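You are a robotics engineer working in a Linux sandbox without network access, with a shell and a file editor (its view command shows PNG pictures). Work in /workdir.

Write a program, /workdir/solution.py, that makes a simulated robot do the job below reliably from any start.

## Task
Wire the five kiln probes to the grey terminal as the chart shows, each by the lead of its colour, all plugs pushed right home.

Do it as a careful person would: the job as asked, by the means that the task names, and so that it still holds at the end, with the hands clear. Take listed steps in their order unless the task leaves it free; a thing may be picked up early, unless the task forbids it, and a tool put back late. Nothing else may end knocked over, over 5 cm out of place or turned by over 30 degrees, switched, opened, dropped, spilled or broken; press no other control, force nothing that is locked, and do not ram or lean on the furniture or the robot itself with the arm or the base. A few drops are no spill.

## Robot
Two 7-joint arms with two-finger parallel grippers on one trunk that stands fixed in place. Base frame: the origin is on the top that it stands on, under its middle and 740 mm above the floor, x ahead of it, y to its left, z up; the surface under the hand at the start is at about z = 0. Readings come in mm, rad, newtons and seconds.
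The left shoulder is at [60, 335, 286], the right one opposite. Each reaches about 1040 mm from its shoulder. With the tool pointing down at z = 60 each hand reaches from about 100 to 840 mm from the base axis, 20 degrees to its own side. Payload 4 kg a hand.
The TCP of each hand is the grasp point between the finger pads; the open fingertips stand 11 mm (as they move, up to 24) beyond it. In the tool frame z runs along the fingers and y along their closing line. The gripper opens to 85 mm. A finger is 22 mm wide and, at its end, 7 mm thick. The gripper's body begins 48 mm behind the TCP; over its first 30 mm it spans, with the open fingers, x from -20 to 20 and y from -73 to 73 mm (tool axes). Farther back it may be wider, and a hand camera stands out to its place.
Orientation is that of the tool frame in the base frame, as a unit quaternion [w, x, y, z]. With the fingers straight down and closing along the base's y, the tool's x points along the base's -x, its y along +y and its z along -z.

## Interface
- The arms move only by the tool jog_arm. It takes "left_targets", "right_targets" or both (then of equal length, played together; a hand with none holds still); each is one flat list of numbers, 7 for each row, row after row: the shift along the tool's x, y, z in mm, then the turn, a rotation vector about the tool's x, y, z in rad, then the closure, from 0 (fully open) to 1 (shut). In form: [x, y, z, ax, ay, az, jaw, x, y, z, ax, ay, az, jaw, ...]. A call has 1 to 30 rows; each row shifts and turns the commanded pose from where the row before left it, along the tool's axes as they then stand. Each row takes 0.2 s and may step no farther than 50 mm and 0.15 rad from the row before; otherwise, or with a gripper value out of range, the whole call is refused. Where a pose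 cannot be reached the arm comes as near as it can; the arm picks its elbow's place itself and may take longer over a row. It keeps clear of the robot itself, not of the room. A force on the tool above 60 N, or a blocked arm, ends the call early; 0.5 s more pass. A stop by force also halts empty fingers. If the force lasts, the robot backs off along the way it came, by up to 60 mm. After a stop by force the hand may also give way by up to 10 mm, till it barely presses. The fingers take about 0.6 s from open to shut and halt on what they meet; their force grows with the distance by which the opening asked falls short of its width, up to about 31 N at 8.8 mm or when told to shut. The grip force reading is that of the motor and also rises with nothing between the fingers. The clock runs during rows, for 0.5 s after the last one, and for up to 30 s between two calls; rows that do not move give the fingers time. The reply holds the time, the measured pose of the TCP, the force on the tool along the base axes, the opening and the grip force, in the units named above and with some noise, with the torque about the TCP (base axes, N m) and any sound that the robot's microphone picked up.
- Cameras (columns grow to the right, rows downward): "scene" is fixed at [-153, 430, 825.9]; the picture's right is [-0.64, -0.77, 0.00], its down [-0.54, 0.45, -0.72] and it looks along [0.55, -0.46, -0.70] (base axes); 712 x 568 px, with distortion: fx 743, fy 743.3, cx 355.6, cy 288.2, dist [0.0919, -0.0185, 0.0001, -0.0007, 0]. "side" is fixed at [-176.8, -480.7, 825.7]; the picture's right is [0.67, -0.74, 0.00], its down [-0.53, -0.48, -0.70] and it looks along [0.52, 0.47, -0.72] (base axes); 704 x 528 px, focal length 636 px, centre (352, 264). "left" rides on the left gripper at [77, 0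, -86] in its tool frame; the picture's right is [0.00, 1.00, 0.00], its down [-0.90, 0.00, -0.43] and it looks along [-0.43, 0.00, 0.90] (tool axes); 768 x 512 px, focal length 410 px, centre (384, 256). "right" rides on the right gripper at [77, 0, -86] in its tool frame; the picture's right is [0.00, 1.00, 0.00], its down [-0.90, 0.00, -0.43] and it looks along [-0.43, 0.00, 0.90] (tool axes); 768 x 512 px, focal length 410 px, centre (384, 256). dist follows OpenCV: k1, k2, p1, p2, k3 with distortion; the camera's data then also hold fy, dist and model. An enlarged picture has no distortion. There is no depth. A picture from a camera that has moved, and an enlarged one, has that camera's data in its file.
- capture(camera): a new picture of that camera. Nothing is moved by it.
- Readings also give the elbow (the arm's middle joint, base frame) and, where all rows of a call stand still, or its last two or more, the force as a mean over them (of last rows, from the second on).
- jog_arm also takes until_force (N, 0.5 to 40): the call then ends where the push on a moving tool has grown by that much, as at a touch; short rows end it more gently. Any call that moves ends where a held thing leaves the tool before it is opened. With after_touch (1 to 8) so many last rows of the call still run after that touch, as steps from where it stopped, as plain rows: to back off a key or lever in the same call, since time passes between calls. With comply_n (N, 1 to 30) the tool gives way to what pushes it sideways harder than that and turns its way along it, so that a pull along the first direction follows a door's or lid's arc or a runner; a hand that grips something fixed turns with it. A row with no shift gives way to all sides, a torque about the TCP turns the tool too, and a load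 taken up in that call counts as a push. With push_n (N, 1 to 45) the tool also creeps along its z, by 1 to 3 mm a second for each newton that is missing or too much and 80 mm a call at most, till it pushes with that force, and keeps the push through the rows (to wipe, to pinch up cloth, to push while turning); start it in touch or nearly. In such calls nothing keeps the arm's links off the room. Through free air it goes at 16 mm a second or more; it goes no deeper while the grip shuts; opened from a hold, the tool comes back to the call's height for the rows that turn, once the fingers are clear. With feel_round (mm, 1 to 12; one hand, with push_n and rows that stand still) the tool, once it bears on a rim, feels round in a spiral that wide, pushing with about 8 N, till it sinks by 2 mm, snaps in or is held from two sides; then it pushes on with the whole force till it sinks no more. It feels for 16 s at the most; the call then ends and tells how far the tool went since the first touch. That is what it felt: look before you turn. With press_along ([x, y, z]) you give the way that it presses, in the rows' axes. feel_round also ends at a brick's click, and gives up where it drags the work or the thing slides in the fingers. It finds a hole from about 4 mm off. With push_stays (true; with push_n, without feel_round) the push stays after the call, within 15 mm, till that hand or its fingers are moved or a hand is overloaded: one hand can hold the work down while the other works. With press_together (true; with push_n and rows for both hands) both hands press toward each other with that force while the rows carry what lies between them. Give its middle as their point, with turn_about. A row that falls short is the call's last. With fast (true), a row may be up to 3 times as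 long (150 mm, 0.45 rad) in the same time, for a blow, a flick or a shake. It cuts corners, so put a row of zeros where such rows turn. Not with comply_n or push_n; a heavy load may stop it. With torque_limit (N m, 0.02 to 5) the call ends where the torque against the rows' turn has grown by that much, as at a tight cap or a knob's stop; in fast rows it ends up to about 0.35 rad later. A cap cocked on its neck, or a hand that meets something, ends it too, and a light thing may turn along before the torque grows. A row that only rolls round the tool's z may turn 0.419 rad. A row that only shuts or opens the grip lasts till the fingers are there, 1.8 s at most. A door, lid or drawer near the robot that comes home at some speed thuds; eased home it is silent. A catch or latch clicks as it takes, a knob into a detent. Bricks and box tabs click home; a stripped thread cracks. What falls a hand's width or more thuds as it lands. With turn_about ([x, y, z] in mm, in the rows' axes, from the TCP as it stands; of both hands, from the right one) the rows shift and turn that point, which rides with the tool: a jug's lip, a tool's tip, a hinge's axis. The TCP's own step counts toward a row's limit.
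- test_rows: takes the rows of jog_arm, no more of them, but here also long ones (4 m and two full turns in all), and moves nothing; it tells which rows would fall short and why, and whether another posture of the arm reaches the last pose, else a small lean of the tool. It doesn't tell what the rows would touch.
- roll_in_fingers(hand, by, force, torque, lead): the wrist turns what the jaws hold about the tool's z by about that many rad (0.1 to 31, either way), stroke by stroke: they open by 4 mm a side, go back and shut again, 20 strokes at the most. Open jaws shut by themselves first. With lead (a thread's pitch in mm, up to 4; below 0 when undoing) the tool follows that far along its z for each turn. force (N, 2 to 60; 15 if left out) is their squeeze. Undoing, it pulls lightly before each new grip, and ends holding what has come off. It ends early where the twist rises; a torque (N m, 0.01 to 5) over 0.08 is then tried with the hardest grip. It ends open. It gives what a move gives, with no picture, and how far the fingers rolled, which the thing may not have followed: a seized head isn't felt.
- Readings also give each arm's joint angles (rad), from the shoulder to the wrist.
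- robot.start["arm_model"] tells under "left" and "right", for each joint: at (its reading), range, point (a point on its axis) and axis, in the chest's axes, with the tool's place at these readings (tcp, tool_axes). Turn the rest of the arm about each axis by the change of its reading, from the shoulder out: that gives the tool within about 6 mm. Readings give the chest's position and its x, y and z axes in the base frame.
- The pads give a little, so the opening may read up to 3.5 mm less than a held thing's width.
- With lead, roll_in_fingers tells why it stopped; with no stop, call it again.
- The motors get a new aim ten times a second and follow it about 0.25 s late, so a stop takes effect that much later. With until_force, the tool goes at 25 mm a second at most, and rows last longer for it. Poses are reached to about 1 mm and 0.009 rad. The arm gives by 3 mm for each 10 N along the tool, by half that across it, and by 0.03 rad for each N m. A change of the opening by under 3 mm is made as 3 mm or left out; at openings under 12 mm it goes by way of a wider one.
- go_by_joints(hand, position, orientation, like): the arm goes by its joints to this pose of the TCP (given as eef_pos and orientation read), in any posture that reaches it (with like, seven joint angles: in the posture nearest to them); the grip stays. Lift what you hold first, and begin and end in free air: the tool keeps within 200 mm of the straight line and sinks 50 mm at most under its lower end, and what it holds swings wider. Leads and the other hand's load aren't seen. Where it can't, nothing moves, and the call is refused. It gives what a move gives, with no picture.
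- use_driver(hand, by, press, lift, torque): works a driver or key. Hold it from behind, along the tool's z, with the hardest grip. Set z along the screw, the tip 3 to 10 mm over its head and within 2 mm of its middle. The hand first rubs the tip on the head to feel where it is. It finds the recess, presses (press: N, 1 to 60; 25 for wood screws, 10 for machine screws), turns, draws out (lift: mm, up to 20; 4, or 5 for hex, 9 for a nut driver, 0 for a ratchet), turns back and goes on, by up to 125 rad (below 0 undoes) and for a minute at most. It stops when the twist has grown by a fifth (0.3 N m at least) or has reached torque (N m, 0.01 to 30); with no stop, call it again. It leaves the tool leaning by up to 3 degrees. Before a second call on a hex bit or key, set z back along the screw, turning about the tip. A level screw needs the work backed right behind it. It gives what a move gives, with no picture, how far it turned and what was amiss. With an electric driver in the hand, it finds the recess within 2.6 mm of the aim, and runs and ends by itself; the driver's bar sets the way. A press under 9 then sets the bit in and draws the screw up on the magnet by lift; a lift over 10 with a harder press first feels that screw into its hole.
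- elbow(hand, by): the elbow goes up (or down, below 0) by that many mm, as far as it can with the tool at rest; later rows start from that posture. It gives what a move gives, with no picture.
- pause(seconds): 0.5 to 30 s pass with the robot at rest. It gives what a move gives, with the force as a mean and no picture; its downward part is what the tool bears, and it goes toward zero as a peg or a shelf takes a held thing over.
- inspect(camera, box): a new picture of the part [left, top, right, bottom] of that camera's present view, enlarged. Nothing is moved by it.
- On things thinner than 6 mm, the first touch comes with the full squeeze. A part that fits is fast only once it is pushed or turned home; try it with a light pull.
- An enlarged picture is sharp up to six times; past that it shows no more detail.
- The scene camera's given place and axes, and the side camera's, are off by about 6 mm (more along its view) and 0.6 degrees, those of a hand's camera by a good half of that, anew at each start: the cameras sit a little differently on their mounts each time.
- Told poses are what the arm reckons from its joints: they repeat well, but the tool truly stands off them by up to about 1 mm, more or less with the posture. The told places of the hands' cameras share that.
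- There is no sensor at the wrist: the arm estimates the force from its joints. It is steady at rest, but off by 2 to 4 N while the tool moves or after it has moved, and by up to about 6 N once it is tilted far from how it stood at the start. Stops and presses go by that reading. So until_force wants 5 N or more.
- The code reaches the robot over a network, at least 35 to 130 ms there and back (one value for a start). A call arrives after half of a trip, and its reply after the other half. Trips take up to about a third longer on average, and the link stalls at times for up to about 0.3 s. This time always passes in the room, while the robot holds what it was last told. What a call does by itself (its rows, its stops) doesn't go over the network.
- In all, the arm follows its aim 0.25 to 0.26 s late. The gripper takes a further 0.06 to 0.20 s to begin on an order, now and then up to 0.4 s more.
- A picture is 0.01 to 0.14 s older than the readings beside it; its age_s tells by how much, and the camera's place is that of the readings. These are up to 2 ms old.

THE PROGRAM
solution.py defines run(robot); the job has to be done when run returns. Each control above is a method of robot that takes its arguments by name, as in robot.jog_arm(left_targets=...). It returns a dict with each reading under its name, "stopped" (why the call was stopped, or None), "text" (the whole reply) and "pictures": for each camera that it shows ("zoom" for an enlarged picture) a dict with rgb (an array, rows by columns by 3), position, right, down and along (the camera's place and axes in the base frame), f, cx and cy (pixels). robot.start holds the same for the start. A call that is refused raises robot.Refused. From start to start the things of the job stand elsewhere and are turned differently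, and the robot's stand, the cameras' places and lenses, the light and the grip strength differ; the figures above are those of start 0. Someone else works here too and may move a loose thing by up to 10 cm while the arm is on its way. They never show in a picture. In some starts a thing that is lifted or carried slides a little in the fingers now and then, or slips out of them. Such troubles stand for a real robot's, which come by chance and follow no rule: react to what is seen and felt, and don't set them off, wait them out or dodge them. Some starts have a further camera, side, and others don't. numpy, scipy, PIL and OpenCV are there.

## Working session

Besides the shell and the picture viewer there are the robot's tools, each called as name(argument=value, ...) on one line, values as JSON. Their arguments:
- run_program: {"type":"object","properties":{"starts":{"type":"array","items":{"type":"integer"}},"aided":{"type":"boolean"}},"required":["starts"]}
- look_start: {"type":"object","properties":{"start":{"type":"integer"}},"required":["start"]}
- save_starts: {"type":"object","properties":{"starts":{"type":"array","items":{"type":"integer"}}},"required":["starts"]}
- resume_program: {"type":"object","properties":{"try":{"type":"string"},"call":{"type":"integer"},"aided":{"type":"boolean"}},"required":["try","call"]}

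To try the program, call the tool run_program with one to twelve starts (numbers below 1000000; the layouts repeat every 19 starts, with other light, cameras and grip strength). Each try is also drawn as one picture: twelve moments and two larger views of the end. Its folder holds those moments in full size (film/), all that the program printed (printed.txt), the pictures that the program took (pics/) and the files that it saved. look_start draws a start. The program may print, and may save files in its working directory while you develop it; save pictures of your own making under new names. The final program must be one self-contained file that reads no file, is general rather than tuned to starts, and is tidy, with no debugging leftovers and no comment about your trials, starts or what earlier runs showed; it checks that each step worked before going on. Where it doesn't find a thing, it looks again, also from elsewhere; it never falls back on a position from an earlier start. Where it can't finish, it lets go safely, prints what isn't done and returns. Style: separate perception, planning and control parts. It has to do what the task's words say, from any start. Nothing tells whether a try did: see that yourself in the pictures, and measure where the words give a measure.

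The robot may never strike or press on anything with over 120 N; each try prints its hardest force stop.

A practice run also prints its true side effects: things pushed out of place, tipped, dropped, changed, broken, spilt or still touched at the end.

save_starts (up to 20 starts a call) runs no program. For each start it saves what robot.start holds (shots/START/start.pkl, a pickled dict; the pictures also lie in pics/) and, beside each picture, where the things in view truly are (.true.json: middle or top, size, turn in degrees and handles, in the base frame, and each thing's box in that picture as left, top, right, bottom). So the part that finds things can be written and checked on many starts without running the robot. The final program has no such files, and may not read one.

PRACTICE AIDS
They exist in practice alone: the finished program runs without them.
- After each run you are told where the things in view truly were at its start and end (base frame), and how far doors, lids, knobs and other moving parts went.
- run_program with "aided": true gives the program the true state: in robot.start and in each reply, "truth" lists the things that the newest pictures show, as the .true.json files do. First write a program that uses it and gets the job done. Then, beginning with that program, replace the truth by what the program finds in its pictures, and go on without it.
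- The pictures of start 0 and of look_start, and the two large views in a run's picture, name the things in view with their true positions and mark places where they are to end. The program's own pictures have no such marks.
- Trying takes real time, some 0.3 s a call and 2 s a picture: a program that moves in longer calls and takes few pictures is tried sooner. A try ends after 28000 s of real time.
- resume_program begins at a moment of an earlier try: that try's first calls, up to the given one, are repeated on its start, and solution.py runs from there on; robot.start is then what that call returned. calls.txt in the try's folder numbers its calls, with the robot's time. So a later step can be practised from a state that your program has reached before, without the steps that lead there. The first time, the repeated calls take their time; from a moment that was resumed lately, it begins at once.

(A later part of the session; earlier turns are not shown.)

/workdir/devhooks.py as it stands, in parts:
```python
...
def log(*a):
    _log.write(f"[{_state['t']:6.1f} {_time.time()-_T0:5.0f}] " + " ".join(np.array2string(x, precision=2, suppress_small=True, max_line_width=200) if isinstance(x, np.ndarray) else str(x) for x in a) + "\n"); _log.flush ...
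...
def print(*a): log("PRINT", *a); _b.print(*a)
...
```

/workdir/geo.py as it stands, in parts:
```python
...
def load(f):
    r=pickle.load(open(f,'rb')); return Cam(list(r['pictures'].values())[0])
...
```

```bash
cd /workdir; cut -c1-220 runs/008_start0/log.txt | grep -v '^ ' | sed -n 1,110p
```

```text
[   1.9     1] #1   go_ l 0  [349.6, 200.1, 350.3] yaw 0.0 pitch 0.1 F [0.2, 0.9, -0.3] op 85.1 0.1  
[   1.9     3] #2 PIC p001 capture {'camera': 'left'}
[   6.6     7] #3   go_ r 0  [350.2, -200.3, 349.8] yaw -0.2 pitch 0.0 F [0.4, 0.8, -0.9] op 85.1 0.1  
[   6.6     9] #4 PIC p002 capture {'camera': 'right'}
[   8.9    12] #5   jog l 3  [290.3, 119.4, 289.8] yaw 0.1 pitch 22.0 F [1.2, 2.7, -2.0] op 85.1 0.1  
[   8.9    12] #5   jog r 3  [289.1, -119.9, 290.9] yaw 0.2 pitch 22.1 F [-1.2, 0.0, -0.4] op 85.1 0.0  
[   8.9    13] #6 PIC p003 capture {'camera': 'left'}
[  10.4    14] #7   jog l 3  [307.9, 210.6, 274.7] yaw -0.2 pitch 25.0 F [0.9, 0.9, 0.3] op 85.1 0.1  
[  10.4    14] #7   jog r 3  [309.1, -210.1, 274.6] yaw 0.0 pitch 24.8 F [-0.1, 1.3, 0.2] op 85.1 0.0  
[  10.4    15] #8 PIC p004 inspect {'camera': 'left', 'box': [86, 185, 343, 248]}
[  10.4    17] #9 PIC p005 inspect {'camera': 'left', 'box': [277, 184, 636, 248]}
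[  10.4    18] #10 PIC p006 inspect {'camera': 'right', 'box': [428, 180, 694, 245]}
[  10.4    19] #11 PIC p007 inspect {'camera': 'right', 'box': [126, 180, 497, 245]}
[  13.2    22] #12   jog l 6  [310.6, 389.6, 421.2] yaw -0.0 pitch -0.1 F [0.1, -0.6, -1.8] op 85.1 0.1  
[  13.2    22] #12   jog r 6  [389.5, 0.8, 399.5] yaw -0.2 pitch 36.8 F [1.6, 0.2, -1.1] op 85.1 0.1  
[  13.2    23] #13 PIC p008 capture {'camera': 'right'}
[  13.2    25] #14 PIC p009 inspect {'camera': 'right', 'box': [140, 71, 530, 337]}
[  13.2    25] ROW 459.4976923076923 [('red', 459.6, 350.8), ('yellow', 459.4, 275.5), ('green', 459.0, 200.4), ('blue', 459.7, -320.2), ('black', 459.9, -214.8), ('red', 459.2, 50.4), ('yellow', 458.8, 0.6), ('green', 4
[  15.8    27] #15   jog l 7  [285.1, 199.5, 439.9] yaw -0.1 pitch -9.9 F [1.2, 0.9, -1.2] op 85.1 0.0  
[  15.8    27] #15   jog r 7  [285.3, -200.0, 439.7] yaw 0.3 pitch -9.4 F [0.2, 1.2, -0.5] op 85.1 0.1  
[  15.8    28] #16 PIC p010 capture {'camera': 'left'}
[  15.8    30] #17 PIC p011 capture {'camera': 'right'}
[  15.8    31] STEP right red barrel at [ 340. -283.] yaw -88 turn 0 pitch 0 aside 0 -> [459.  50.] cost -1.64 | seen red(340,-283,-88;0.9) red(335,251,90;0.9) yellow(189,-267,-85;1.0) yellow(143,262,94;1.0) green(303,-2
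[  20.2    35] #19   jog l 12  [309.0, 390.6, 420.3] yaw 0.2 pitch 0.0 F [0.7, -0.1, -1.6] op 85.1 0.1  
[  20.2    35] #19   jog r 12  [336.4, -267.0, 128.9] yaw -87.7 pitch -0.0 F [0.3, 0.6, -0.3] op 85.1 0.1  
[  20.2    36] #20 PIC p012 capture {'camera': 'right'}
[  20.2    37] CLOSE [ 338.2  -283.45] yaw -90 score 1.00 TRUE red plug [339.0, -278.0, 7.0] rel [-11.1   3.5 121.9] tilt 90
[  21.9    38] #21   jog r 4  [338.7, -267.3, 46.1] yaw -90.2 pitch -0.0 F [-0.3, 1.5, 0.0] op 24.5 0.1  
[  23.5    39] #22   jog r 5 {'until_force': 6} [338.0, -266.2, 26.0] yaw -90.2 pitch -0.0 F [-0.1, 1.7, -0.1] op 24.5 0.1  
[  24.7    40] #23   jog r 1  [338.0, -266.1, 27.1] yaw -90.2 pitch -0.0 F [0.1, 1.8, -0.5] op 14.8 30.8  
[  26.6    45] #24   jog r 6  [338.9, -240.6, 129.8] yaw -90.7 pitch -0.1 F [-0.9, 2.3, -1.3] op 14.8 30.6  
[  30.0    53] #25   jog r 14  [393.5, 49.8, 68.3] yaw 0.0 pitch -0.1 F [-0.1, 1.0, 0.1] op 14.8 30.9  
[  30.0    54] #26 PIC p013 inspect {'camera': 'right', 'box': [305, 211, 483, 511]}
[  30.0    55] HOLD 17.4 19.6 0.9 sup 0.60
[  30.0    55] MOUTH [461.43  50.17] was [459.18  50.42] TRUE red plug [405.0, 49.0, 49.0] rel [-11.5  -0.7  19.3] tilt 90
[  31.6    57] #27   jog r 2  [408.9, 50.1, 68.5] yaw -0.1 pitch -0.2 F [-0.9, 0.0, -0.2] op 14.8 30.8  
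[  33.2    59] #28   jog r 5 {'until_force': 8} [423.8, 50.3, 69.1] yaw 0.0 pitch -0.2 F [-3.4, 0.5, -0.1] op 14.8 30.8  
[  36.0    63] #29   jog r 11 {'until_force': 25} [444.8, 50.5, 69.0] yaw 0.4 pitch -2.1 F [-1.2, 0.6, -1.0] op 14.8 30.3 stopped in row 11 (right hand): the force on the tool changed by as much as was asked; the command
[  36.9    64] #30   jog r 1  [444.8, 50.4, 69.0] yaw 0.4 pitch -2.0 F [-0.6, 0.4, -1.1] op 14.8 30.5  
[  37.9    65] #31   jog r 1  [444.7, 50.5, 68.9] yaw 0.4 pitch -2.0 F [-1.2, 0.5, -0.7] op 27.5 0.0  
[  41.2    67] #32   jog l 12  [285.1, 200.0, 439.5] yaw 0.1 pitch -9.9 F [0.5, 3.1, -2.1] op 85.1 0.0  
[  41.2    67] #32   jog r 12  [283.0, -200.5, 439.2] yaw -0.1 pitch -9.8 F [-0.6, 1.5, -0.3] op 27.5 0.0  
[  42.6    68] #33   jog l 1  [285.1, 200.1, 439.6] yaw 0.1 pitch -9.9 F [0.5, 3.1, -2.1] op 85.1 0.0  
[  42.6    68] #33   jog r 1  [282.8, -200.5, 439.1] yaw 0.0 pitch -9.8 F [-0.6, 1.6, -0.2] op 85.1 0.1  
[  42.6    69] #34 PIC p014 capture {'camera': 'left'}
[  42.6    70] #35 PIC p015 capture {'camera': 'right'}
[  42.6    71] STEP left red barrel at [334. 345.] yaw 85 turn 0 pitch 0 aside 0 -> [460. 351.] cost -0.62 | seen red(334,345,85;0.8) yellow(189,-267,-85;1.0) yellow(143,262,94;1.0) green(302,-278,-90;1.0) green(287,258,
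[  47.6    73] #37   jog l 12  [331.1, 328.4, 129.8] yaw 84.7 pitch 0.1 F [0.8, 2.0, -1.3] op 85.1 0.1  
[  47.6    73] #37   jog r 12  [310.1, -389.9, 419.3] yaw 0.0 pitch 0.1 F [-0.2, 2.4, -1.9] op 85.1 0.1  
[  47.6    75] #38 PIC p016 capture {'camera': 'left'}
[  47.6    75] CLOSE [334.16 345.79] yaw 81 score 0.99 TRUE red plug [334.0, 340.0, 8.0] rel [-11.5  -2.5 121.8] tilt 90
[  49.2    75] #39   jog l 4  [332.3, 328.8, 44.8] yaw 81.0 pitch 0.0 F [-1.2, 0.9, 0.5] op 24.8 0.1  
[  50.8    76] #40   jog l 5 {'until_force': 6} [330.6, 328.6, 27.4] yaw 81.0 pitch -0.1 F [-1.3, 3.3, -0.8] op 24.5 0.1  
[  51.9    77] #41   jog l 1  [330.7, 328.6, 27.5] yaw 81.0 pitch -0.1 F [-1.3, 3.3, -0.8] op 14.8 30.4  
[  53.7    80] #42   jog l 6  [328.3, 304.7, 129.4] yaw 81.0 pitch -0.1 F [0.0, 3.5, -4.1] op 14.8 31.1  
[  57.0    85] #43   jog l 13  [394.3, 350.4, 70.3] yaw 0.2 pitch -0.0 F [0.6, 2.2, 1.3] op 14.8 30.7  
[  57.0    86] #44 PIC p017 inspect {'camera': 'left', 'box': [309, 217, 469, 494]}
[  57.0    87] HOLD 18.2 21.4 2.1 sup 0.63
[  57.0    87] MOUTH [460.55 349.98] was [459.62 350.79] TRUE red plug [406.0, 350.0, 50.0] rel [-11.7  -0.4  20.3] tilt 90
[  58.5    88] #45   jog l 2  [406.7, 350.8, 70.7] yaw -0.1 pitch -0.1 F [-1.7, 3.4, -3.3] op 14.8 30.6  
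[  60.1    91] #46   jog l 5 {'until_force': 8} [422.6, 350.0, 69.9] yaw -0.2 pitch -0.1 F [-0.8, 0.8, -0.2] op 14.8 31.1  
[  63.0    95] #47   jog l 11 {'until_force': 25} [444.5, 350.1, 69.3] yaw -0.2 pitch -1.9 F [-1.1, 1.4, -1.4] op 14.8 30.3 stopped in row 11 (left hand): the force on the tool changed by as much as was asked; the comman
[  63.8    96] #48   jog l 1  [444.5, 350.1, 69.3] yaw -0.2 pitch -1.9 F [-0.8, 1.8, -1.4] op 14.8 31.2  
[  65.1    97] #49   jog l 1  [444.6, 350.1, 70.3] yaw -0.2 pitch -1.8 F [0.2, 2.0, -1.1] op 27.5 0.3  
[  68.1    98] #50   jog l 11  [284.5, 200.7, 440.0] yaw 0.0 pitch -9.8 F [1.0, 0.5, -2.2] op 27.5 0.1  
[  68.1    98] #50   jog r 11  [284.7, -200.0, 440.1] yaw 0.0 pitch -10.1 F [-1.1, 0.6, -0.6] op 85.1 0.0  
[  69.3   100] #51   jog l 1  [285.3, 200.1, 439.8] yaw 0.0 pitch -9.9 F [0.5, 0.9, -1.8] op 84.8 0.2  
[  69.3   100] #51   jog r 1  [284.7, -199.9, 440.1] yaw 0.0 pitch -10.1 F [-1.0, 0.8, -0.4] op 85.1 0.1  
[  69.3   101] #52 PIC p018 capture {'camera': 'left'}
[  69.3   102] #53 PIC p019 capture {'camera': 'right'}
[  69.3   103] STEP left black ends at [426. 236.] yaw 87 turn -90 pitch 0 aside 0 -> None cost -0.09 | seen yellow(189,-267,-85;1.0) yellow(143,262,94;1.0) green(304,-278,-89;0.9) blue(292,-400,-85;1.0) blue(242,131,95;
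[  73.0   104] #55   jog l 8  [423.3, 221.0, 129.3] yaw -2.9 pitch -0.5 F [0.6, 0.6, -0.1] op 84.8 0.1  
[  73.0   104] #55   jog r 8  [310.7, -389.7, 419.5] yaw 0.1 pitch 0.1 F [0.2, 1.0, -0.9] op 85.1 0.1  
[  73.0   105] #56 PIC p020 capture {'camera': 'left'}
[  73.0   105] CLOSE [425.04 233.73] yaw 88 score 0.62 TRUE black plug [425.0, 229.0, 7.0] rel [ -2.3   8.1 122.3] tilt 90
[  74.6   106] #57   jog l 4  [425.0, 218.4, 48.8] yaw -1.9 pitch 0.2 F [-0.4, 1.8, 0.1] op 41.9 0.0  
[  76.5   108] #58   jog l 5 {'until_force': 6} [425.0, 218.5, 32.6] yaw -1.9 pitch 0.2 F [0.3, 4.0, 0.6] op 41.9 0.2 stopped in row 5 (left hand): the force on the tool changed by as much as was asked; the commanded pos
[  77.3   109] #59   jog l 1  [424.9, 219.0, 33.7] yaw -1.9 pitch 0.3 F [0.0, 4.6, -1.1] op 41.9 0.0  
[  79.0   110] #60   jog l 1  [425.0, 219.0, 34.6] yaw -1.8 pitch 0.3 F [1.8, 4.0, 0.1] op 30.1 31.2  
[  80.6   112] #61   jog l 5  [425.0, 219.0, 130.1] yaw -1.9 pitch -0.2 F [-1.3, 1.8, -1.4] op 30.1 31.0  
[  80.6   112] PLACE [320.04 218.73] yaw 88
[  82.9   116] #62   jog l 7  [318.6, 203.1, 50.0] yaw -1.8 pitch -0.0 F [1.0, 1.6, -1.0] op 30.1 30.6  
[  84.8   118] #63   jog l 5 {'until_force': 6} [319.5, 203.2, 34.6] yaw -1.8 pitch -0.0 F [0.0, 3.2, 0.2] op 30.1 30.8 stopped in row 5 (left hand): the force on the tool changed by as much as was asked; the commanded p
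[  85.6   119] #64   jog l 1  [319.6, 203.5, 35.4] yaw -1.8 pitch -0.0 F [1.1, 2.8, -1.0] op 30.1 30.6  
[  86.6   120] #65   jog l 1  [319.7, 203.4, 36.8] yaw -1.8 pitch -0.0 F [0.3, 3.5, -0.9] op 41.9 0.2  
[  89.4   122] #66   jog l 10  [284.7, 201.5, 439.7] yaw 0.4 pitch -9.6 F [-0.6, 2.5, -3.6] op 41.9 0.0  
[  89.4   122] #66   jog r 10  [285.0, -200.3, 439.8] yaw 0.0 pitch -9.9 F [-0.2, -0.4, -0.9] op 85.1 0.1  
[  90.6   122] #67   jog l 1  [284.6, 201.2, 439.5] yaw 0.4 pitch -9.8 F [-0.9, 2.8, -3.1] op 85.1 0.0  
[  90.6   122] #67   jog r 1  [285.0, -200.3, 439.8] yaw 0.0 pitch -9.8 F [-0.3, -0.5, -1.0] op 85.1 0.0  
[  90.6   123] #68 PIC p021 capture {'camera': 'left'}
[  90.6   124] #69 PIC p022 capture {'camera': 'right'}
[  90.6   125] STEP left black barrel at [316. 222.] yaw 91 turn 0 pitch 0 aside 0 -> [460. -99.] cost 0.55 | seen yellow(189,-267,-85;1.0) yellow(143,262,95;1.0) green(304,-278,-90;1.0) green(294,255,79;0.9) blue(292,-4
[  95.0   127] #71   jog l 12  [315.2, 204.6, 129.3] yaw 90.6 pitch -0.2 F [-0.9, 1.6, 0.2] op 85.1 0.1  
[  95.0   127] #71   jog r 12  [309.6, -389.8, 419.9] yaw 0.1 pitch -0.3 F [0.0, 0.6, -1.6] op 85.1 0.2  
[  95.0   128] #72 PIC p023 capture {'camera': 'left'}
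[  95.0   128] CLOSE [315.27 220.32] yaw 93 score 0.88 TRUE black plug [316.0, 215.0, 8.0] rel [-10.7  -1.9 121.3] tilt 90
[  96.6   129] #73   jog l 4  [316.9, 203.8, 45.1] yaw 92.9 pitch 0.3 F [-1.9, 3.8, -1.2] op 23.9 0.1  
[  98.2   130] #74   jog l 5 {'until_force': 6} [316.5, 203.6, 27.6] yaw 92.9 pitch 0.3 F [1.5, 2.7, -0.8] op 23.9 0.3  
[  99.2   133] #75   jog l 1  [316.8, 203.5, 27.9] yaw 93.0 pitch 0.1 F [0.9, 2.8, 0.1] op 14.8 30.5  
[ 101.1   136] #76   jog l 6  [315.7, 177.9, 129.7] yaw 93.0 pitch 0.1 F [-0.5, 2.4, -2.2] op 14.8 31.0  
[ 104.7   142] #77   jog l 15  [393.5, -99.5, 69.0] yaw -0.1 pitch -0.3 F [-1.1, 3.8, 0.0] op 14.8 31.0  
[ 104.7   144] #78 PIC p024 inspect {'camera': 'left', 'box': [308, 222, 468, 500]}
[ 104.7   144] HOLD 17.3 21.6 -1.3 sup 0.56
[ 104.7   144] MOUTH [ 460.72 -100.15] was [459.72 -99.09] TRUE black plug [405.0, -99.0, 49.0] rel [-11.6   0.5  19.9] tilt 90
[ 106.2   146] #79   jog l 2  [408.4, -99.6, 71.7] yaw 0.0 pitch 0.0 F [-2.2, 1.8, -0.2] op 14.8 31.2  
[ 107.8   148] #80   jog l 5 {'until_force': 8} [423.7, -99.7, 70.8] yaw -0.1 pitch -0.2 F [-2.7, 1.2, -1.8] op 14.8 30.7  
[ 110.7   153] #81   jog l 11 {'until_force': 25} [444.8, -100.1, 70.4] yaw -0.5 pitch -1.4 F [-2.8, 0.2, -1.7] op 14.8 30.8 stopped in row 11 (left hand): the force on the tool changed by as much as was asked; the comma
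[ 111.6   154] #82   jog l 1  [444.8, -100.1, 70.4] yaw -0.5 pitch -1.4 F [-1.9, 0.6, -1.4] op 14.8 31.4  
[ 112.6   155] #83   jog l 1  [444.9, -100.1, 70.5] yaw -0.5 pitch -1.4 F [-1.3, 0.7, -0.2] op 27.5 0.1  
[ 116.0   157] #84   jog l 13  [284.9, 198.1, 441.6] yaw -0.0 pitch -9.6 F [0.2, 1.1, -2.3] op 27.5 0.0  
```

```bash
cd /workdir && for r in 0 31; do grep -B14 -m1 REFUSED runs/008_start$r/log.txt | cut -c1-240; echo; done
```

```text
[ 227.6   354] #198 test_rows right hand would fall short: row 3, 4, 5, 6, 7, 8, 9, 10, 11 (row 3: the arm would meet the other arm; short by 53.0 mm and 0.471 rad; another posture of the arm reaches the last pose)
[ 227.6   358] #199 test_rows left hand would fall short: row 7, 8, 9, 10, 11 (row 7: the arm would meet the other arm; short by 71.0 mm and 0.576 rad; another posture of the arm reaches the last pose)
[ 232.6   360] #200   jog l 4  [352.7, 298.2, 439.4] yaw 0.4 pitch -10.0 F [-1.3, -0.7, -1.6] op 84.8 0.0  ['right hand out of reach, approached as far as the arm can: row 3 (row 3: joint 3, 7 at its end (1 is at the shoulder); short by 22.
[ 232.6   360] #200   jog r 4  [341.2, -279.3, 439.6] yaw -0.3 pitch -10.0 F [-1.7, 1.8, -1.4] op 85.1 0.1  ['right hand out of reach, approached as far as the arm can: row 3 (row 3: joint 3, 7 at its end (1 is at the shoulder); short by 22
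[ 234.1   361] #201   jog l 1  [374.8, 330.4, 440.6] yaw -0.2 pitch -10.1 F [-1.6, -0.4, -1.6] op 84.8 0.0  
[ 234.9   361] #202   jog r 2  [341.3, -280.7, 439.6] yaw -0.3 pitch -10.0 F [-1.2, 1.6, -1.2] op 85.1 0.3  ['right hand out of reach, approached as far as the arm can: row 1 (row 1: joint 3, 7 at its end (1 is at the shoulder); short by 29
[ 234.9   363] #203 PIC p047 capture {'camera': 'left'}
[ 234.9   364] #204 PIC p048 capture {'camera': 'right'}
[ 234.9   365] STEP left yellow barrel at [ 188. -266.] yaw -85 turn 0 pitch 0 aside 0 -> [459. 275.] cost 2.37 | seen yellow(188,-266,-85;1.0) green(304,-277,-87;0.9) green(292,249,81;0.8) blue(297,-426,-74;1.0)
[ 236.6   366] #206   jog l 30  [369.5, 313.4, 431.3] yaw 7.4 pitch -9.9 F [0.8, 2.9, -2.2] op 84.8 0.0  ['right hand out of reach, approached as far as the arm can: row 1 (row 1: joint 3, 7 at its end (1 is at the shoulder); short by 36.0 
[ 236.6   366] #206   jog r 30  [339.9, -282.4, 438.6] yaw -0.9 pitch -9.8 F [-1.0, 1.0, -0.7] op 85.1 0.1  ['right hand out of reach, approached as far as the arm can: row 1 (row 1: joint 3, 7 at its end (1 is at the shoulder); short by 36
[ 238.4   367] #207   jog l 6  [449.3, 364.7, 367.4] yaw 53.3 pitch -5.5 F [1.1, 2.7, -2.2] op 84.8 0.1  
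[ 238.4   367] #207   jog r 6  [339.9, -282.5, 438.8] yaw -0.9 pitch -9.6 F [-0.7, 1.2, -0.7] op 85.1 0.1  
[ 239.2   368] #208   jog r 3  [337.7, -285.0, 438.7] yaw -0.9 pitch -9.6 F [-0.3, 1.8, -0.5] op 85.1 0.0  ['right hand out of reach, approached as far as the arm can: row 1 (row 1: joint 3, 7 at its end (1 is at the shoulder); short by 35.
[ 239.2   368] REFUSED jog_arm row 1 steps farther than a row can; nothing moved

[ 299.1   447] #249 test_rows right hand would fall short: row 1 (row 1: the arm would meet the other arm; short by 104.0 mm and 0.052 rad; another posture of the arm reaches the last pose)
[ 299.1   448] #250 test_rows right hand would fall short: row 1 (row 1: the arm would meet the other arm; short by 116.0 mm and 0.07 rad; another posture of the arm reaches the last pose)
[ 304.2   450] #251   jog l 4  [340.4, 279.7, 440.1] yaw 0.3 pitch -10.0 F [-0.4, -1.3, 1.5] op 85.1 0.1  ['left hand out of reach, approached as far as the arm can: row 3 (row 3: joint 3, 7 at its end (1 is at the shoulder); short by 22.0 
[ 304.2   450] #251   jog r 4  [352.0, -297.2, 440.2] yaw 0.1 pitch -10.0 F [-0.5, 1.0, -1.0] op 85.1 0.1  ['left hand out of reach, approached as far as the arm can: row 3 (row 3: joint 3, 7 at its end (1 is at the shoulder); short by 22.0
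[ 305.0   451] #252   jog l 2  [340.7, 280.6, 440.0] yaw 0.3 pitch -10.0 F [-0.9, -0.6, 2.0] op 85.1 0.0  ['left hand out of reach, approached as far as the arm can: row 1 (row 1: joint 3, 7 at its end (1 is at the shoulder); short by 29.0 
[ 306.5   451] #253   jog r 1  [374.8, -330.8, 439.5] yaw -0.3 pitch -10.1 F [-1.3, 0.8, -1.1] op 85.1 0.0  
[ 306.5   453] #254 PIC p053 capture {'camera': 'left'}
[ 306.5   454] #255 PIC p054 capture {'camera': 'right'}
[ 306.5   456] STEP right black barrel at [279. 261.] yaw 76 turn 0 pitch 0 aside 0 -> [360. -47.] cost -0.29 | seen green(201,-128,-128;0.9) green(157,356,94;0.9) black(279,261,76;0.8)
[ 308.1   456] #257   jog l 30  [338.8, 283.1, 439.2] yaw 0.8 pitch -9.8 F [-0.5, -1.4, 1.6] op 85.1 0.1  ['left hand out of reach, approached as far as the arm can: row 1 (row 1: joint 3, 7 at its end (1 is at the shoulder); short by 36.0 
[ 308.1   456] #257   jog r 30  [372.1, -314.9, 431.5] yaw -8.0 pitch -9.9 F [-1.1, 0.0, -0.1] op 85.1 0.0  ['left hand out of reach, approached as far as the arm can: row 1 (row 1: joint 3, 7 at its end (1 is at the shoulder); short by 36.
[ 310.1   457] #258   jog l 7  [338.8, 283.1, 439.3] yaw 0.8 pitch -9.8 F [-0.4, -1.5, 1.5] op 85.1 0.2  
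[ 310.1   457] #258   jog r 7  [450.9, -380.6, 360.1] yaw -61.2 pitch -4.9 F [-0.1, 0.8, 0.9] op 85.1 0.0  
[ 310.8   459] #259   jog l 3  [337.6, 285.1, 439.2] yaw 0.8 pitch -9.8 F [-0.1, -0.3, 1.2] op 85.1 0.1  ['left hand out of reach, approached as far as the arm can: row 1 (row 1: joint 3, 7 at its end (1 is at the shoulder); short by 35.0 m
[ 310.8   459] REFUSED jog_arm row 1 steps farther than a row can; nothing moved
```

```bash
cd /workdir && cat > show.sh <<'E'
#!/bin/bash
# show.sh run [width]
grep -E 'STEP|CLOSE|PRINT|HOLD|PLACE|CHECK|REFUSED|short|Traceback|Error|NOTE' runs/$1/log.txt | sed -E 's/\| seen.*//; s/would fall short: row [0-9, ]+//; s/out of reach, approached as far as the arm can: row [0-9, ]+//; s/; another posture of the arm reaches the last pose//' | cut -c1-${2:-200}
E
chmod +x show.sh; ./show.sh 008_start22 | grep -v 'other arm' | sed -n 1,130p
```

```text
[  18.4    33] STEP right black barrel at [ 327. -146.] yaw -93 turn 0 pitch 0 aside 0 -> [ 409. -166.] cost -1.51 
[  24.2    39] CLOSE [ 327.34 -146.15] yaw -93 score 1.00 TRUE black plug [328.0, -140.0, 7.0] rel [ -9.8   0.8 122.6] tilt 90
[  34.2    57] HOLD 18.2 21.5 1.0 sup 0.58
[  46.9    74] STEP left black barrel at [331. 255.] yaw 73 turn 0 pitch 0 aside 0 -> [409. -51.] cost -2.75 
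[  51.4    77] CLOSE [332.51 255.29] yaw 73 score 0.95 TRUE black plug [331.0, 251.0, 8.0] rel [-12.8  -3.2 120.7] tilt 90
[  60.9    89] HOLD 19.1 20.3 -0.4 sup 0.59
[  74.2   110] STEP left red barrel at [279. 216.] yaw 90 turn 0 pitch 0 aside 0 -> [408. 401.] cost 1.16 
[  78.8   113] CLOSE [280.4  215.88] yaw 91 score 1.00 TRUE red plug [281.0, 211.0, 8.0] rel [-11.8   0.2 122.5] tilt 90
[  88.9   125] HOLD 19.2 20.6 -0.3 sup 0.64
[ 101.3   142] STEP right red barrel at [267. -23.] yaw -82 turn 0 pitch 0 aside 0 -> [409.  99.] cost -0.49 
[ 107.0   146] PRINT red plug: something is in the fingers' way
[ 110.1   151] STEP right red barrel at [267. -23.] yaw -83 turn 0 pitch 0 aside 0 -> [409.  99.] cost 1.02 
[ 114.2   154] CLOSE [267.71 -23.05] yaw -81 score 0.92 TRUE red plug [267.0, -19.0, 8.0] rel [ -8.1   1.8 119.9] tilt 90
[ 120.9   166] PRINT red plug: the arm didn't get there
[ 132.6   186] STEP left red barrel at [240.  -3.] yaw -80 turn 0 pitch 0 aside 0 -> [409.  99.] cost 1.98 
[ 142.5   193] CLOSE [242.15  -2.34] yaw -81 score 0.98 TRUE red plug [240.0, 4.0, 8.0] rel [-10.2   0.  121.6] tilt 83
[ 157.8   219] HOLD 15.8 21.2 -7.0 sup 0.56
[ 170.1   249] STEP left yellow barrel at [ 149. -218.] yaw -90 turn 0 pitch 0 aside 0 -> [409.  49.] cost 3.08 
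[ 182.1   256] CLOSE [ 151.55 -215.39] yaw -89 score 1.00 TRUE yellow plug [150.0, -211.0, 7.0] rel [-10.3   2.9 124.6] tilt 90
[ 197.3   279] HOLD 17.1 19.2 -6.8 sup 0.52
[ 210.2   302] #138 test_rows left hand (row 4: the arm would meet the robot's body; short by 123.0 mm and 1.134 rad)
[ 210.2   302] STEP left yellow ends at [166. 306.] yaw 115 turn -90 pitch -40 aside 0 -> None cost 2.92 
[ 213.8   305] PRINT yellow plug: the plug isn't there
[ 216.5   327] STEP right yellow ends at [167. 305.] yaw 116 turn 90 pitch 0 aside 5 -> None cost 3.30 
[ 223.0   331] CLOSE [167.47 305.35] yaw 116 score 0.99 TRUE yellow plug [170.0, 301.0, 8.0] rel [  8.1 -10.9 121.3] tilt 90
[ 229.5   339] PLACE [137.47  80.35] yaw 116
[ 243.0   357] STEP left yellow barrel at [88. 73.] yaw 176 turn 0 pitch 0 aside 0 -> [408. 326.] cost 0.40 
[ 249.3   361] CLOSE [89.01 72.41] yaw 175 score 0.99 TRUE yellow plug [95.0, 73.0, 7.0] rel [ -8.9   1.  123. ] tilt 90
[ 261.0   376] #172   jog l 25  [332.9, 313.4, 129.9] yaw 8.0 pitch 0.3 F [0.1, 1.2, 1.5] op 14.8 27.9  ['left hand (row 23: joint 1, 3, 7 at its end (1 is at the shoulder); short by 16.0 mm and 0.14 
[ 261.0   376] PRINT yellow plug: the arm didn't get there
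[ 262.4   377] #173   jog l 7  [243.7, 312.5, 131.0] yaw 8.0 pitch -0.3 F [3.0, 0.4, 1.3] op 14.8 27.8  ['left hand (row 4: joint 4, 7 at its end (1 is at the shoulder); short by 10.0 mm and 0.0 rad)'
[ 263.5   379] #174   jog l 27 {'until_force': 6} [244.6, 311.6, 128.3] yaw 8.0 pitch -0.3 F [1.6, 0.2, 2.1] op 14.8 27.4  ['left hand (row 2: joint 4, 7 at its end (1 is at the shoulder); short by 5.
[ 268.3   405] STEP right yellow ends at [243. 376.] yaw 48 turn -90 pitch -40 aside 0 -> None cost 3.84 
[ 277.9   412] PRINT yellow plug: the plug isn't there
[ 282.6   446] STEP right yellow ends at [243. 377.] yaw 48 turn -90 pitch -40 aside 0 -> None cost 5.34 
[ 288.6   450] PRINT yellow plug: the plug isn't there
[ 292.6   493] STEP left blue barrel at [ 198. -159.] yaw -84 turn 0 pitch 0 aside 0 -> [409.  -1.] cost 6.46 
[ 304.6   501] CLOSE [ 199.17 -156.75] yaw -84 score 1.00 TRUE blue plug [198.0, -151.0, 8.0] rel [-10.3   1.7 121. ] tilt 90
[ 320.1   531] HOLD 16.8 21.4 0.7 sup 0.56
[ 332.6   582] STEP right yellow ends at [243. 377.] yaw 48 turn -90 pitch -40 aside 0 -> None cost 6.84 
[ 338.6   586] PRINT yellow plug: the plug isn't there
[ 343.4   623] STEP right yellow ends at [243. 376.] yaw 47 turn -90 pitch -40 aside 0 -> None cost 8.34 
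[ 349.5   627] PRINT yellow plug: the plug isn't there
[ 353.4   665] #270 test_rows left hand (row 1: joint 3, 7 at its end (1 is at the shoulder); short by 81.0 mm and 0.07 rad)
[ 353.4   665] STEP right green ends at [ 244. -234.] yaw -85 turn 90 pitch -20 aside 0 -> None cost 8.49 
[ 357.7   669] CLOSE [ 243.78 -231.69] yaw -85 score 0.99 TRUE green plug [244.0, -226.0, 8.0] rel [-33.8  -3.5 117.8] tilt 90
[ 363.9   680] PLACE [ 273.78 -141.69] yaw -85
[ 373.9   701] STEP right green barrel at [ 284. -144.] yaw -38 turn 0 pitch 0 aside 0 -> [408. 150.] cost 0.48 
[ 377.4   705] CLOSE [ 283.63 -144.39] yaw -38 score 0.98 TRUE green plug [280.0, -140.0, 8.0] rel [-11.8   2.  121.8] tilt 90
[ 387.6   726] HOLD 17.4 21.1 1.9 sup 0.50
[ 400.9   763] #307 test_rows left hand (row 2: joint 3, 7 at its end (1 is at the shoulder); short by 90.0 mm and 0.017 rad)
[ 400.9   764] #309 test_rows left hand (row 2: joint 3, 7 at its end (1 is at the shoulder); short by 101.0 mm and 0.017 rad)
[ 400.9   764] #310 test_rows left hand (row 2: joint 3, 7 at its end (1 is at the shoulder); short by 90.0 mm and 0.017 rad)
[ 400.9   765] #312 test_rows left hand (row 1: joint 3, 7 at its end (1 is at the shoulder); short by 69.0 mm and 0.105 rad)
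[ 406.9   770] #316   jog l 4  [340.2, 278.8, 440.2] yaw 0.5 pitch -10.0 F [3.2, -0.6, 1.0] op 85.1 0.1  ['left hand (row 3: joint 3, 7 at its end (1 is at the shoulder); short by 22.0 mm and 0.0 rad)
[ 406.9   770] #316   jog r 4  [352.1, -297.5, 440.5] yaw -0.1 pitch -9.9 F [-3.2, 0.7, 1.1] op 85.1 0.0  ['left hand (row 3: joint 3, 7 at its end (1 is at the shoulder); short by 22.0 mm and 0.0 rad
[ 407.8   770] #317   jog l 2  [340.7, 281.0, 440.3] yaw 0.4 pitch -9.9 F [2.5, -0.9, 0.9] op 85.1 0.1  ['left hand (row 1: joint 3, 7 at its end (1 is at the shoulder); short by 29.0 mm and 0.0 rad)'
[ 409.0   774] STEP right blue barrel at [187. 311.] yaw 117 turn 0 pitch 0 aside 0 -> [ 409. -271.] cost 1.10 
[ 410.8   775] #322   jog l 30  [339.2, 282.8, 438.8] yaw 0.4 pitch -9.9 F [2.6, 0.8, 0.7] op 85.1 0.1  ['left hand (row 1: joint 3, 7 at its end (1 is at the shoulder); short by 36.0 mm and 0.052 rad
[ 410.8   775] #322   jog r 30  [369.1, -310.0, 429.6] yaw -7.4 pitch -9.7 F [-0.5, 1.3, 0.0] op 85.1 0.0  ['left hand (row 1: joint 3, 7 at its end (1 is at the shoulder); short by 36.0 mm and 0.052 
[ 412.9   777] #324   jog l 3  [337.1, 285.1, 437.9] yaw 1.0 pitch -9.2 F [1.9, 0.7, 2.6] op 85.1 0.0  ['left hand (row 1: joint 3, 7 at its end (1 is at the shoulder); short by 35.0 mm and 0.052 rad)
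[ 419.5   781] CLOSE [189.39 312.31] yaw 113 score 0.99 TRUE blue plug [192.0, 308.0, 8.0] rel [-13.8  -0.9 120.5] tilt 90
[ 438.6   823] HOLD 22.3 21.7 2.3 sup 0.39
[ 452.3   855] STEP left green ends at [224. 228.] yaw 86 turn -90 pitch -20 aside 0 -> None cost 8.54 
[ 457.9   859] CLOSE [225.37 228.71] yaw 86 score 0.96 TRUE green plug [226.0, 224.0, 8.0] rel [-36.6  10.6 116.6] tilt 90
[ 461.6   861] #349   jog l 5 {'until_force': 6} [235.0, 211.9, 36.9] yaw -4.3 pitch -19.8 F [1.8, -0.4, 2.7] op 42.3 0.0  ['left hand (row 4: joint 3, 7 at its end (1 is at the shoulder); short by 6.
[ 464.6   864] PRINT green plug: the fingers missed the plug
[ 468.5   874] #356 test_rows right hand (row 4: the arm would meet the robot's body; short by 70.0 mm and 0.628 rad)
[ 468.5   878] STEP right green ends at [223. 231.] yaw 88 turn -90 pitch -40 aside 0 -> None cost 8.93 
[ 473.8   881] PRINT green plug: the plug isn't there
[ 477.2   889] STEP right green barrel at [222. 233.] yaw 90 turn 0 pitch 0 aside 0 -> None cost 9.08 
[ 486.9   895] CLOSE [223.79 232.64] yaw 88 score 0.89 TRUE green plug [224.0, 228.0, 7.0] rel [-11.7  -1.3 123.3] tilt 90
[ 493.2   902] PLACE [267.81 162.66] yaw 88
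[ 510.5   920] STEP left green barrel at [274. 162.] yaw 60 turn 0 pitch 0 aside 0 -> [408. 250.] cost -0.57 
[ 513.7   923] CLOSE [274.76 162.38] yaw 60 score 0.97 TRUE green plug [273.0, 158.0, 7.0] rel [-11.   -3.  123.1] tilt 90
[ 523.2   940] HOLD 18.6 21.0 -2.4 sup 0.57
[ 538.8   961] #409   jog l 4  [340.7, 279.1, 439.8] yaw 0.2 pitch -10.0 F [1.3, -0.8, 1.3] op 85.1 0.0  ['left hand (row 3: joint 3, 7 at its end (1 is at the shoulder); short by 22.0 mm and 0.0 rad)
[ 538.8   961] #409   jog r 4  [352.8, -297.4, 440.3] yaw -0.2 pitch -10.0 F [-0.2, 0.8, 0.4] op 85.1 0.1  ['left hand (row 3: joint 3, 7 at its end (1 is at the shoulder); short by 22.0 mm and 0.0 ra
[ 539.7   962] #410   jog l 2  [341.3, 281.0, 439.4] yaw 0.3 pitch -10.0 F [1.6, -0.3, 1.0] op 85.1 0.1  ['left hand (row 1: joint 3, 7 at its end (1 is at the shoulder); short by 29.0 mm and 0.017 ra
[ 550.8   978] CHECK left [('red', np.float64(30.0)), ('green', np.float64(29.5)), ('red', np.float64(28.5)), ('green', np.float64(29.0))]
[ 550.8   979] CHECK right [('blue', np.float64(31.0)), ('black', np.float64(30.0)), ('yellow', np.float64(30.0)), ('blue', np.float64(29.0)), ('black', np.float64(29.5))]
[ 556.2   985] #426   jog l 4  [340.4, 279.0, 439.5] yaw -0.0 pitch -10.3 F [1.8, -0.5, 1.9] op 85.1 0.0  ['left hand (row 3: joint 3, 7 at its end (1 is at the shoulder); short by 22.0 mm and 0.0 rad
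[ 556.2   985] #426   jog r 4  [352.4, -297.6, 439.7] yaw 0.1 pitch -10.2 F [-1.6, 2.9, 0.2] op 85.1 0.1  ['left hand (row 3: joint 3, 7 at its end (1 is at the shoulder); short by 22.0 mm and 0.0 rad
[ 557.0   985] #427   jog l 2  [340.9, 280.6, 439.4] yaw 0.4 pitch -10.3 F [1.7, -0.1, 2.6] op 85.1 0.1  ['left hand (row 1: joint 3, 7 at its end (1 is at the shoulder); short by 29.0 mm and 0.017 ra
[ 566.8  1000] CHECK left [('red', np.float64(30.5)), ('green', np.float64(29.5)), ('red', np.float64(29.0)), ('green', np.float64(29.0))]
[ 566.8  1002] CHECK right [('blue', np.float64(31.0)), ('black', np.float64(29.5)), ('yellow', np.float64(30.0)), ('blue', np.float64(29.0)), ('black', np.float64(29.0))]
[ 572.5  1008] #443   jog l 4  [340.2, 279.7, 439.9] yaw 0.1 pitch -10.0 F [2.4, 0.1, 1.8] op 85.1 0.0  ['left hand (row 3: joint 3, 7 at its end (1 is at the shoulder); short by 22.0 mm and 0.0 rad)'
[ 572.5  1008] #443   jog r 4  [352.4, -298.4, 439.6] yaw 0.1 pitch -10.1 F [-0.2, 1.4, 0.4] op 85.1 0.0  ['left hand (row 3: joint 3, 7 at its end (1 is at the shoulder); short by 22.0 mm and 0.0 rad
[ 573.4  1009] #444   jog l 2  [341.0, 280.3, 439.8] yaw 0.6 pitch -10.0 F [2.1, -0.2, 2.1] op 85.1 0.1  ['left hand (row 1: joint 3, 7 at its end (1 is at the shoulder); short by 29.0 mm and 0.017 ra
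[ 583.4  1025] CHECK left [('red', np.float64(30.0)), ('green', np.float64(29.5)), ('red', np.float64(28.5)), ('green', np.float64(29.0))]
[ 583.4  1026] CHECK right [('blue', np.float64(31.0)), ('black', np.float64(29.0)), ('yellow', np.float64(30.0)), ('blue', np.float64(29.0)), ('black', np.float64(29.5))]
[ 589.0  1032] #460   jog l 4  [340.3, 279.0, 439.6] yaw 0.3 pitch -10.0 F [2.5, 0.4, 1.4] op 85.1 0.1  ['left hand (row 3: joint 3, 7 at its end (1 is at the shoulder); short by 22.0 mm and 0.017 rad
[ 589.0  1032] #460   jog r 4  [352.2, -297.4, 440.0] yaw 0.0 pitch -10.2 F [-1.6, 1.2, -0.1] op 85.1 0.2  ['left hand (row 3: joint 3, 7 at its end (1 is at the shoulder); short by 22.0 mm and 0.017 
[ 589.8  1032] #461   jog l 2  [341.3, 280.6, 439.7] yaw 0.3 pitch -10.0 F [1.7, 1.0, 2.1] op 85.1 0.0  ['left hand (row 1: joint 3, 7 at its end (1 is at the shoulder); short by 29.0 mm and 0.0 rad)'
[ 600.4  1048] CHECK left [('red', np.float64(30.0)), ('green', np.float64(29.5)), ('red', np.float64(29.0)), ('green', np.float64(29.0))]
[ 600.4  1049] CHECK right [('blue', np.float64(31.0)), ('black', np.float64(29.5)), ('yellow', np.float64(29.5)), ('blue', np.float64(29.0)), ('black', np.float64(29.5))]
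[ 600.4  1049] PRINT Not done: the yellow lead at the probe
```

```bash
cd /workdir && python3 - <<'E'
import pickle, numpy as np
np.set_printoptions(precision=3,suppress=True)
st=pickle.load(open('shots/0/start.pkl','rb'))
print(st.keys())
for h in ('left','right'):
    m=st['arm_model'][h]
    print(h, {k:v for k,v in m.items() if k!='joints'} if isinstance(m,dict) else '')
    for j in m.get('joints',[]): print(j)
E
cat geo.py | head -80; sed -n '/^\[ 419.5/,/^\[ 452.3/p' runs/008_start22/log.txt | cut -c1-330
```

```text
dict_keys(['stopped', 'text', 'time_s', 'left_eef_pos', 'left_orientation', 'left_force', 'left_torque', 'left_opening', 'left_grasp_force', 'left_joint angles', 'left_elbow', 'right_eef_pos', 'right_orientation', 'right_force', 'right_torque', 'right_opening', 'right_grasp_force', 'right_joint angles', 'right_elbow', 'chest position', 'chest axes', 'pictures', 'arm_model'])
left {'at': [-0.08029, 0.24155, -0.6072, 1.48667, 0.13753, 1.45578, 2.61223], 'range': [[-3.05433, 3.05433], [-2.19911, 2.19911], [-3.05433, 3.05433], [0.03491, 2.53073], [-3.05433, 3.05433], [-2.04204, 2.04204], [-3.05433, 3.05433]], 'point': [[60.0, 330.0, -128.3], [59.6, 335.4, 0.0], [109.2, 345.7, 204.3], [156.3, 344.3, 409.5], [331.9, 234.3, 386.5], [422.7, 181.0, 374.4], [422.7, 180.8, 207.0]], 'axis': [[0.0, 0.0, -1.0], [-0.0802, 0.9968, 0.0], [0.2384, 0.0192, 0.971], [0.4863, 0.8631, -0.1364], [0.8577, -0.5013, -0.1142], [0.5046, 0.8634, -0.0003], [0.0004, -0.0005, -1.0]], 'slides': [False, False, False, False, False, False, False], 'tcp': [422.7, 180.7, 64.9], 'tool_axes': [[-1.0, -0.0005, -0.0004], [-0.0005, 1.0, -0.0005], [0.0004, -0.0005, -1.0]]}
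right {'at': [-0.51941, 0.37001, -1.26135, 1.45334, 0.35168, 1.56992, 2.42095], 'range': [[-3.05433, 3.05433], [-2.19911, 2.19911], [-3.05433, 3.05433], [0.03491, 2.53073], [-3.05433, 3.05433], [-2.04204, 2.04204], [-3.05433, 3.05433]], 'point': [[60.0, -330.0, -128.3], [57.3, -334.7, 0.0], [120.2, -378.0, 196.2], [182.3, -411.2, 394.5], [334.9, -269.1, 396.7], [414.4, -199.1, 396.7], [414.4, -198.9, 229.3]], 'axis': [[0.0, 0.0, 1.0], [0.4964, 0.8681, 0.0], [-0.3139, 0.1795, -0.9323], [-0.6197, 0.7052, 0.3444], [-0.7511, -0.6602, 0.0], [-0.6602, 0.7511, -0.0001], [-0.0007, -0.0005, 1.0]], 'slides': [False, False, False, False, False, False, False], 'tcp': [414.5, -198.8, 87.2], 'tool_axes': [[-1.0, -0.0003, -0.0007], [-0.0003, 1.0, 0.0005], [0.0007, 0.0005, -1.0]]}
import pickle, numpy as np, cv2
class Cam:
    def __init__(s,p):
        s.rgb=p['rgb']; s.o=np.array(p['position'],float); s.R=np.array([p['right'],p['down'],p['along']],float); s.f=p['f']; s.c=np.array([p['cx'],p['cy']])
    def ray(s,uv):
        d=np.r_[(np.array(uv,float)-s.c)/s.f,1]@s.R
        return d/np.linalg.norm(d)
    def proj(s,P):
        q=(np.array(P,float)-s.o)@s.R.T
        return q[...,:2]/q[...,2:]*s.f+s.c
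    def onplane(s,uv,ax,v):
        d=s.ray(uv); return s.o+d*(v-s.o[ax])/d[ax]
def load(f):
    r=pickle.load(open(f,'rb')); return Cam(list(r['pictures'].values())[0])
def tri(obs):
    A=np.zeros((3,3));b=np.zeros(3)
    for c,uv in obs:
        d=c.ray(uv);M=np.eye(3)-np.outer(d,d);A+=M;b+=M@c.o
    P=np.linalg.solve(A,b)
    return P,[np.round(c.proj(P)-uv,1) for c,uv in obs]
[ 419.5   780] #325   jog r 29  [197.3, 295.6, 128.5] yaw 116.7 pitch -0.2 F [0.1, 2.2, -0.5] op 85.1 0.1  
[ 419.5   781] #326 PIC p072 capture {'camera': 'right'}
[ 419.5   781] CLOSE [189.39 312.31] yaw 113 score 0.99 TRUE blue plug [192.0, 308.0, 8.0] rel [-13.8  -0.9 120.5] tilt 90
[ 421.2   782] #327   jog r 4  [196.6, 297.2, 45.8] yaw 113.0 pitch 0.0 F [-0.1, 2.5, 2.0] op 24.9 0.1  
[ 422.8   785] #328   jog r 5 {'until_force': 6} [196.2, 296.3, 26.0] yaw 113.0 pitch 0.0 F [-0.4, 1.6, 2.1] op 24.9 0.1  
[ 428.5   795] #329   jog r 1  [195.9, 296.2, 25.7] yaw 113.0 pitch 0.0 F [-0.7, 1.8, 1.9] op 15.1 27.9  
[ 430.4   800] #330   jog r 6  [205.9, 273.1, 130.5] yaw 113.0 pitch -0.1 F [-1.3, 1.8, 1.2] op 15.1 27.8  
[ 437.1   817] #331   jog r 30  [334.7, -237.0, 130.7] yaw -15.5 pitch -0.1 F [-0.1, 0.5, 0.2] op 15.1 28.0  
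[ 438.6   821] #332   jog r 4  [342.4, -270.8, 70.5] yaw -0.0 pitch -0.2 F [0.9, 1.3, 0.2] op 15.1 27.5  
[ 438.6   822] #333 PIC p073 inspect {'camera': 'right', 'box': [306, 224, 462, 494]}
[ 438.6   823] HOLD 22.3 21.7 2.3 sup 0.39
[ 438.6   823] MOUTH [ 409.65 -270.09] was [ 408.55 -271.36] TRUE blue plug [355.0, -270.0, 53.0] rel [-12.7   0.8  17.5] tilt 90
[ 440.1   826] #334   jog r 1  [351.6, -270.5, 69.9] yaw -0.2 pitch -0.3 F [0.2, 0.8, -0.1] op 15.1 28.4  
[ 441.7   829] #335   jog r 5 {'until_force': 8} [367.1, -270.5, 69.4] yaw -0.2 pitch -0.5 F [-1.4, -0.1, -3.1] op 15.1 27.6  
[ 444.5   839] #336   jog r 11 {'until_force': 25} [395.4, -270.2, 65.4] yaw 0.0 pitch -1.8 F [-24.2, 2.9, 1.2] op 14.8 28.0  
[ 445.8   842] #337   jog r 3 {'until_force': 9} [395.4, -270.2, 65.4] yaw 0.0 pitch -1.6 F [-1.6, 0.7, 1.2] op 14.8 28.0 stopped in row 3 (right hand): the force on the tool changed by as much as was asked; the commanded pose now lies on the row's line, as far along as the tool got ['heard: snap']
[ 446.6   843] #338   jog r 1  [395.4, -270.1, 65.4] yaw 0.0 pitch -1.6 F [-1.0, 1.4, 1.3] op 14.8 27.9  
[ 447.7   845] #339   jog r 1  [395.5, -270.1, 65.4] yaw 0.0 pitch -1.6 F [-0.3, 0.9, 1.2] op 28.3 0.0  
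[ 450.4   846] #340   jog l 10  [284.4, 200.3, 440.7] yaw 0.0 pitch -10.1 F [2.2, 2.4, 0.9] op 85.1 0.1  
[ 450.4   846] #340   jog r 10  [286.1, -199.1, 440.2] yaw 0.1 pitch -9.8 F [-0.6, 0.7, 0.7] op 28.3 0.0  
[ 452.3   848] #341   jog l 1  [284.4, 200.4, 440.7] yaw 0.0 pitch -10.1 F [2.1, 2.3, 1.0] op 85.1 0.0  
```

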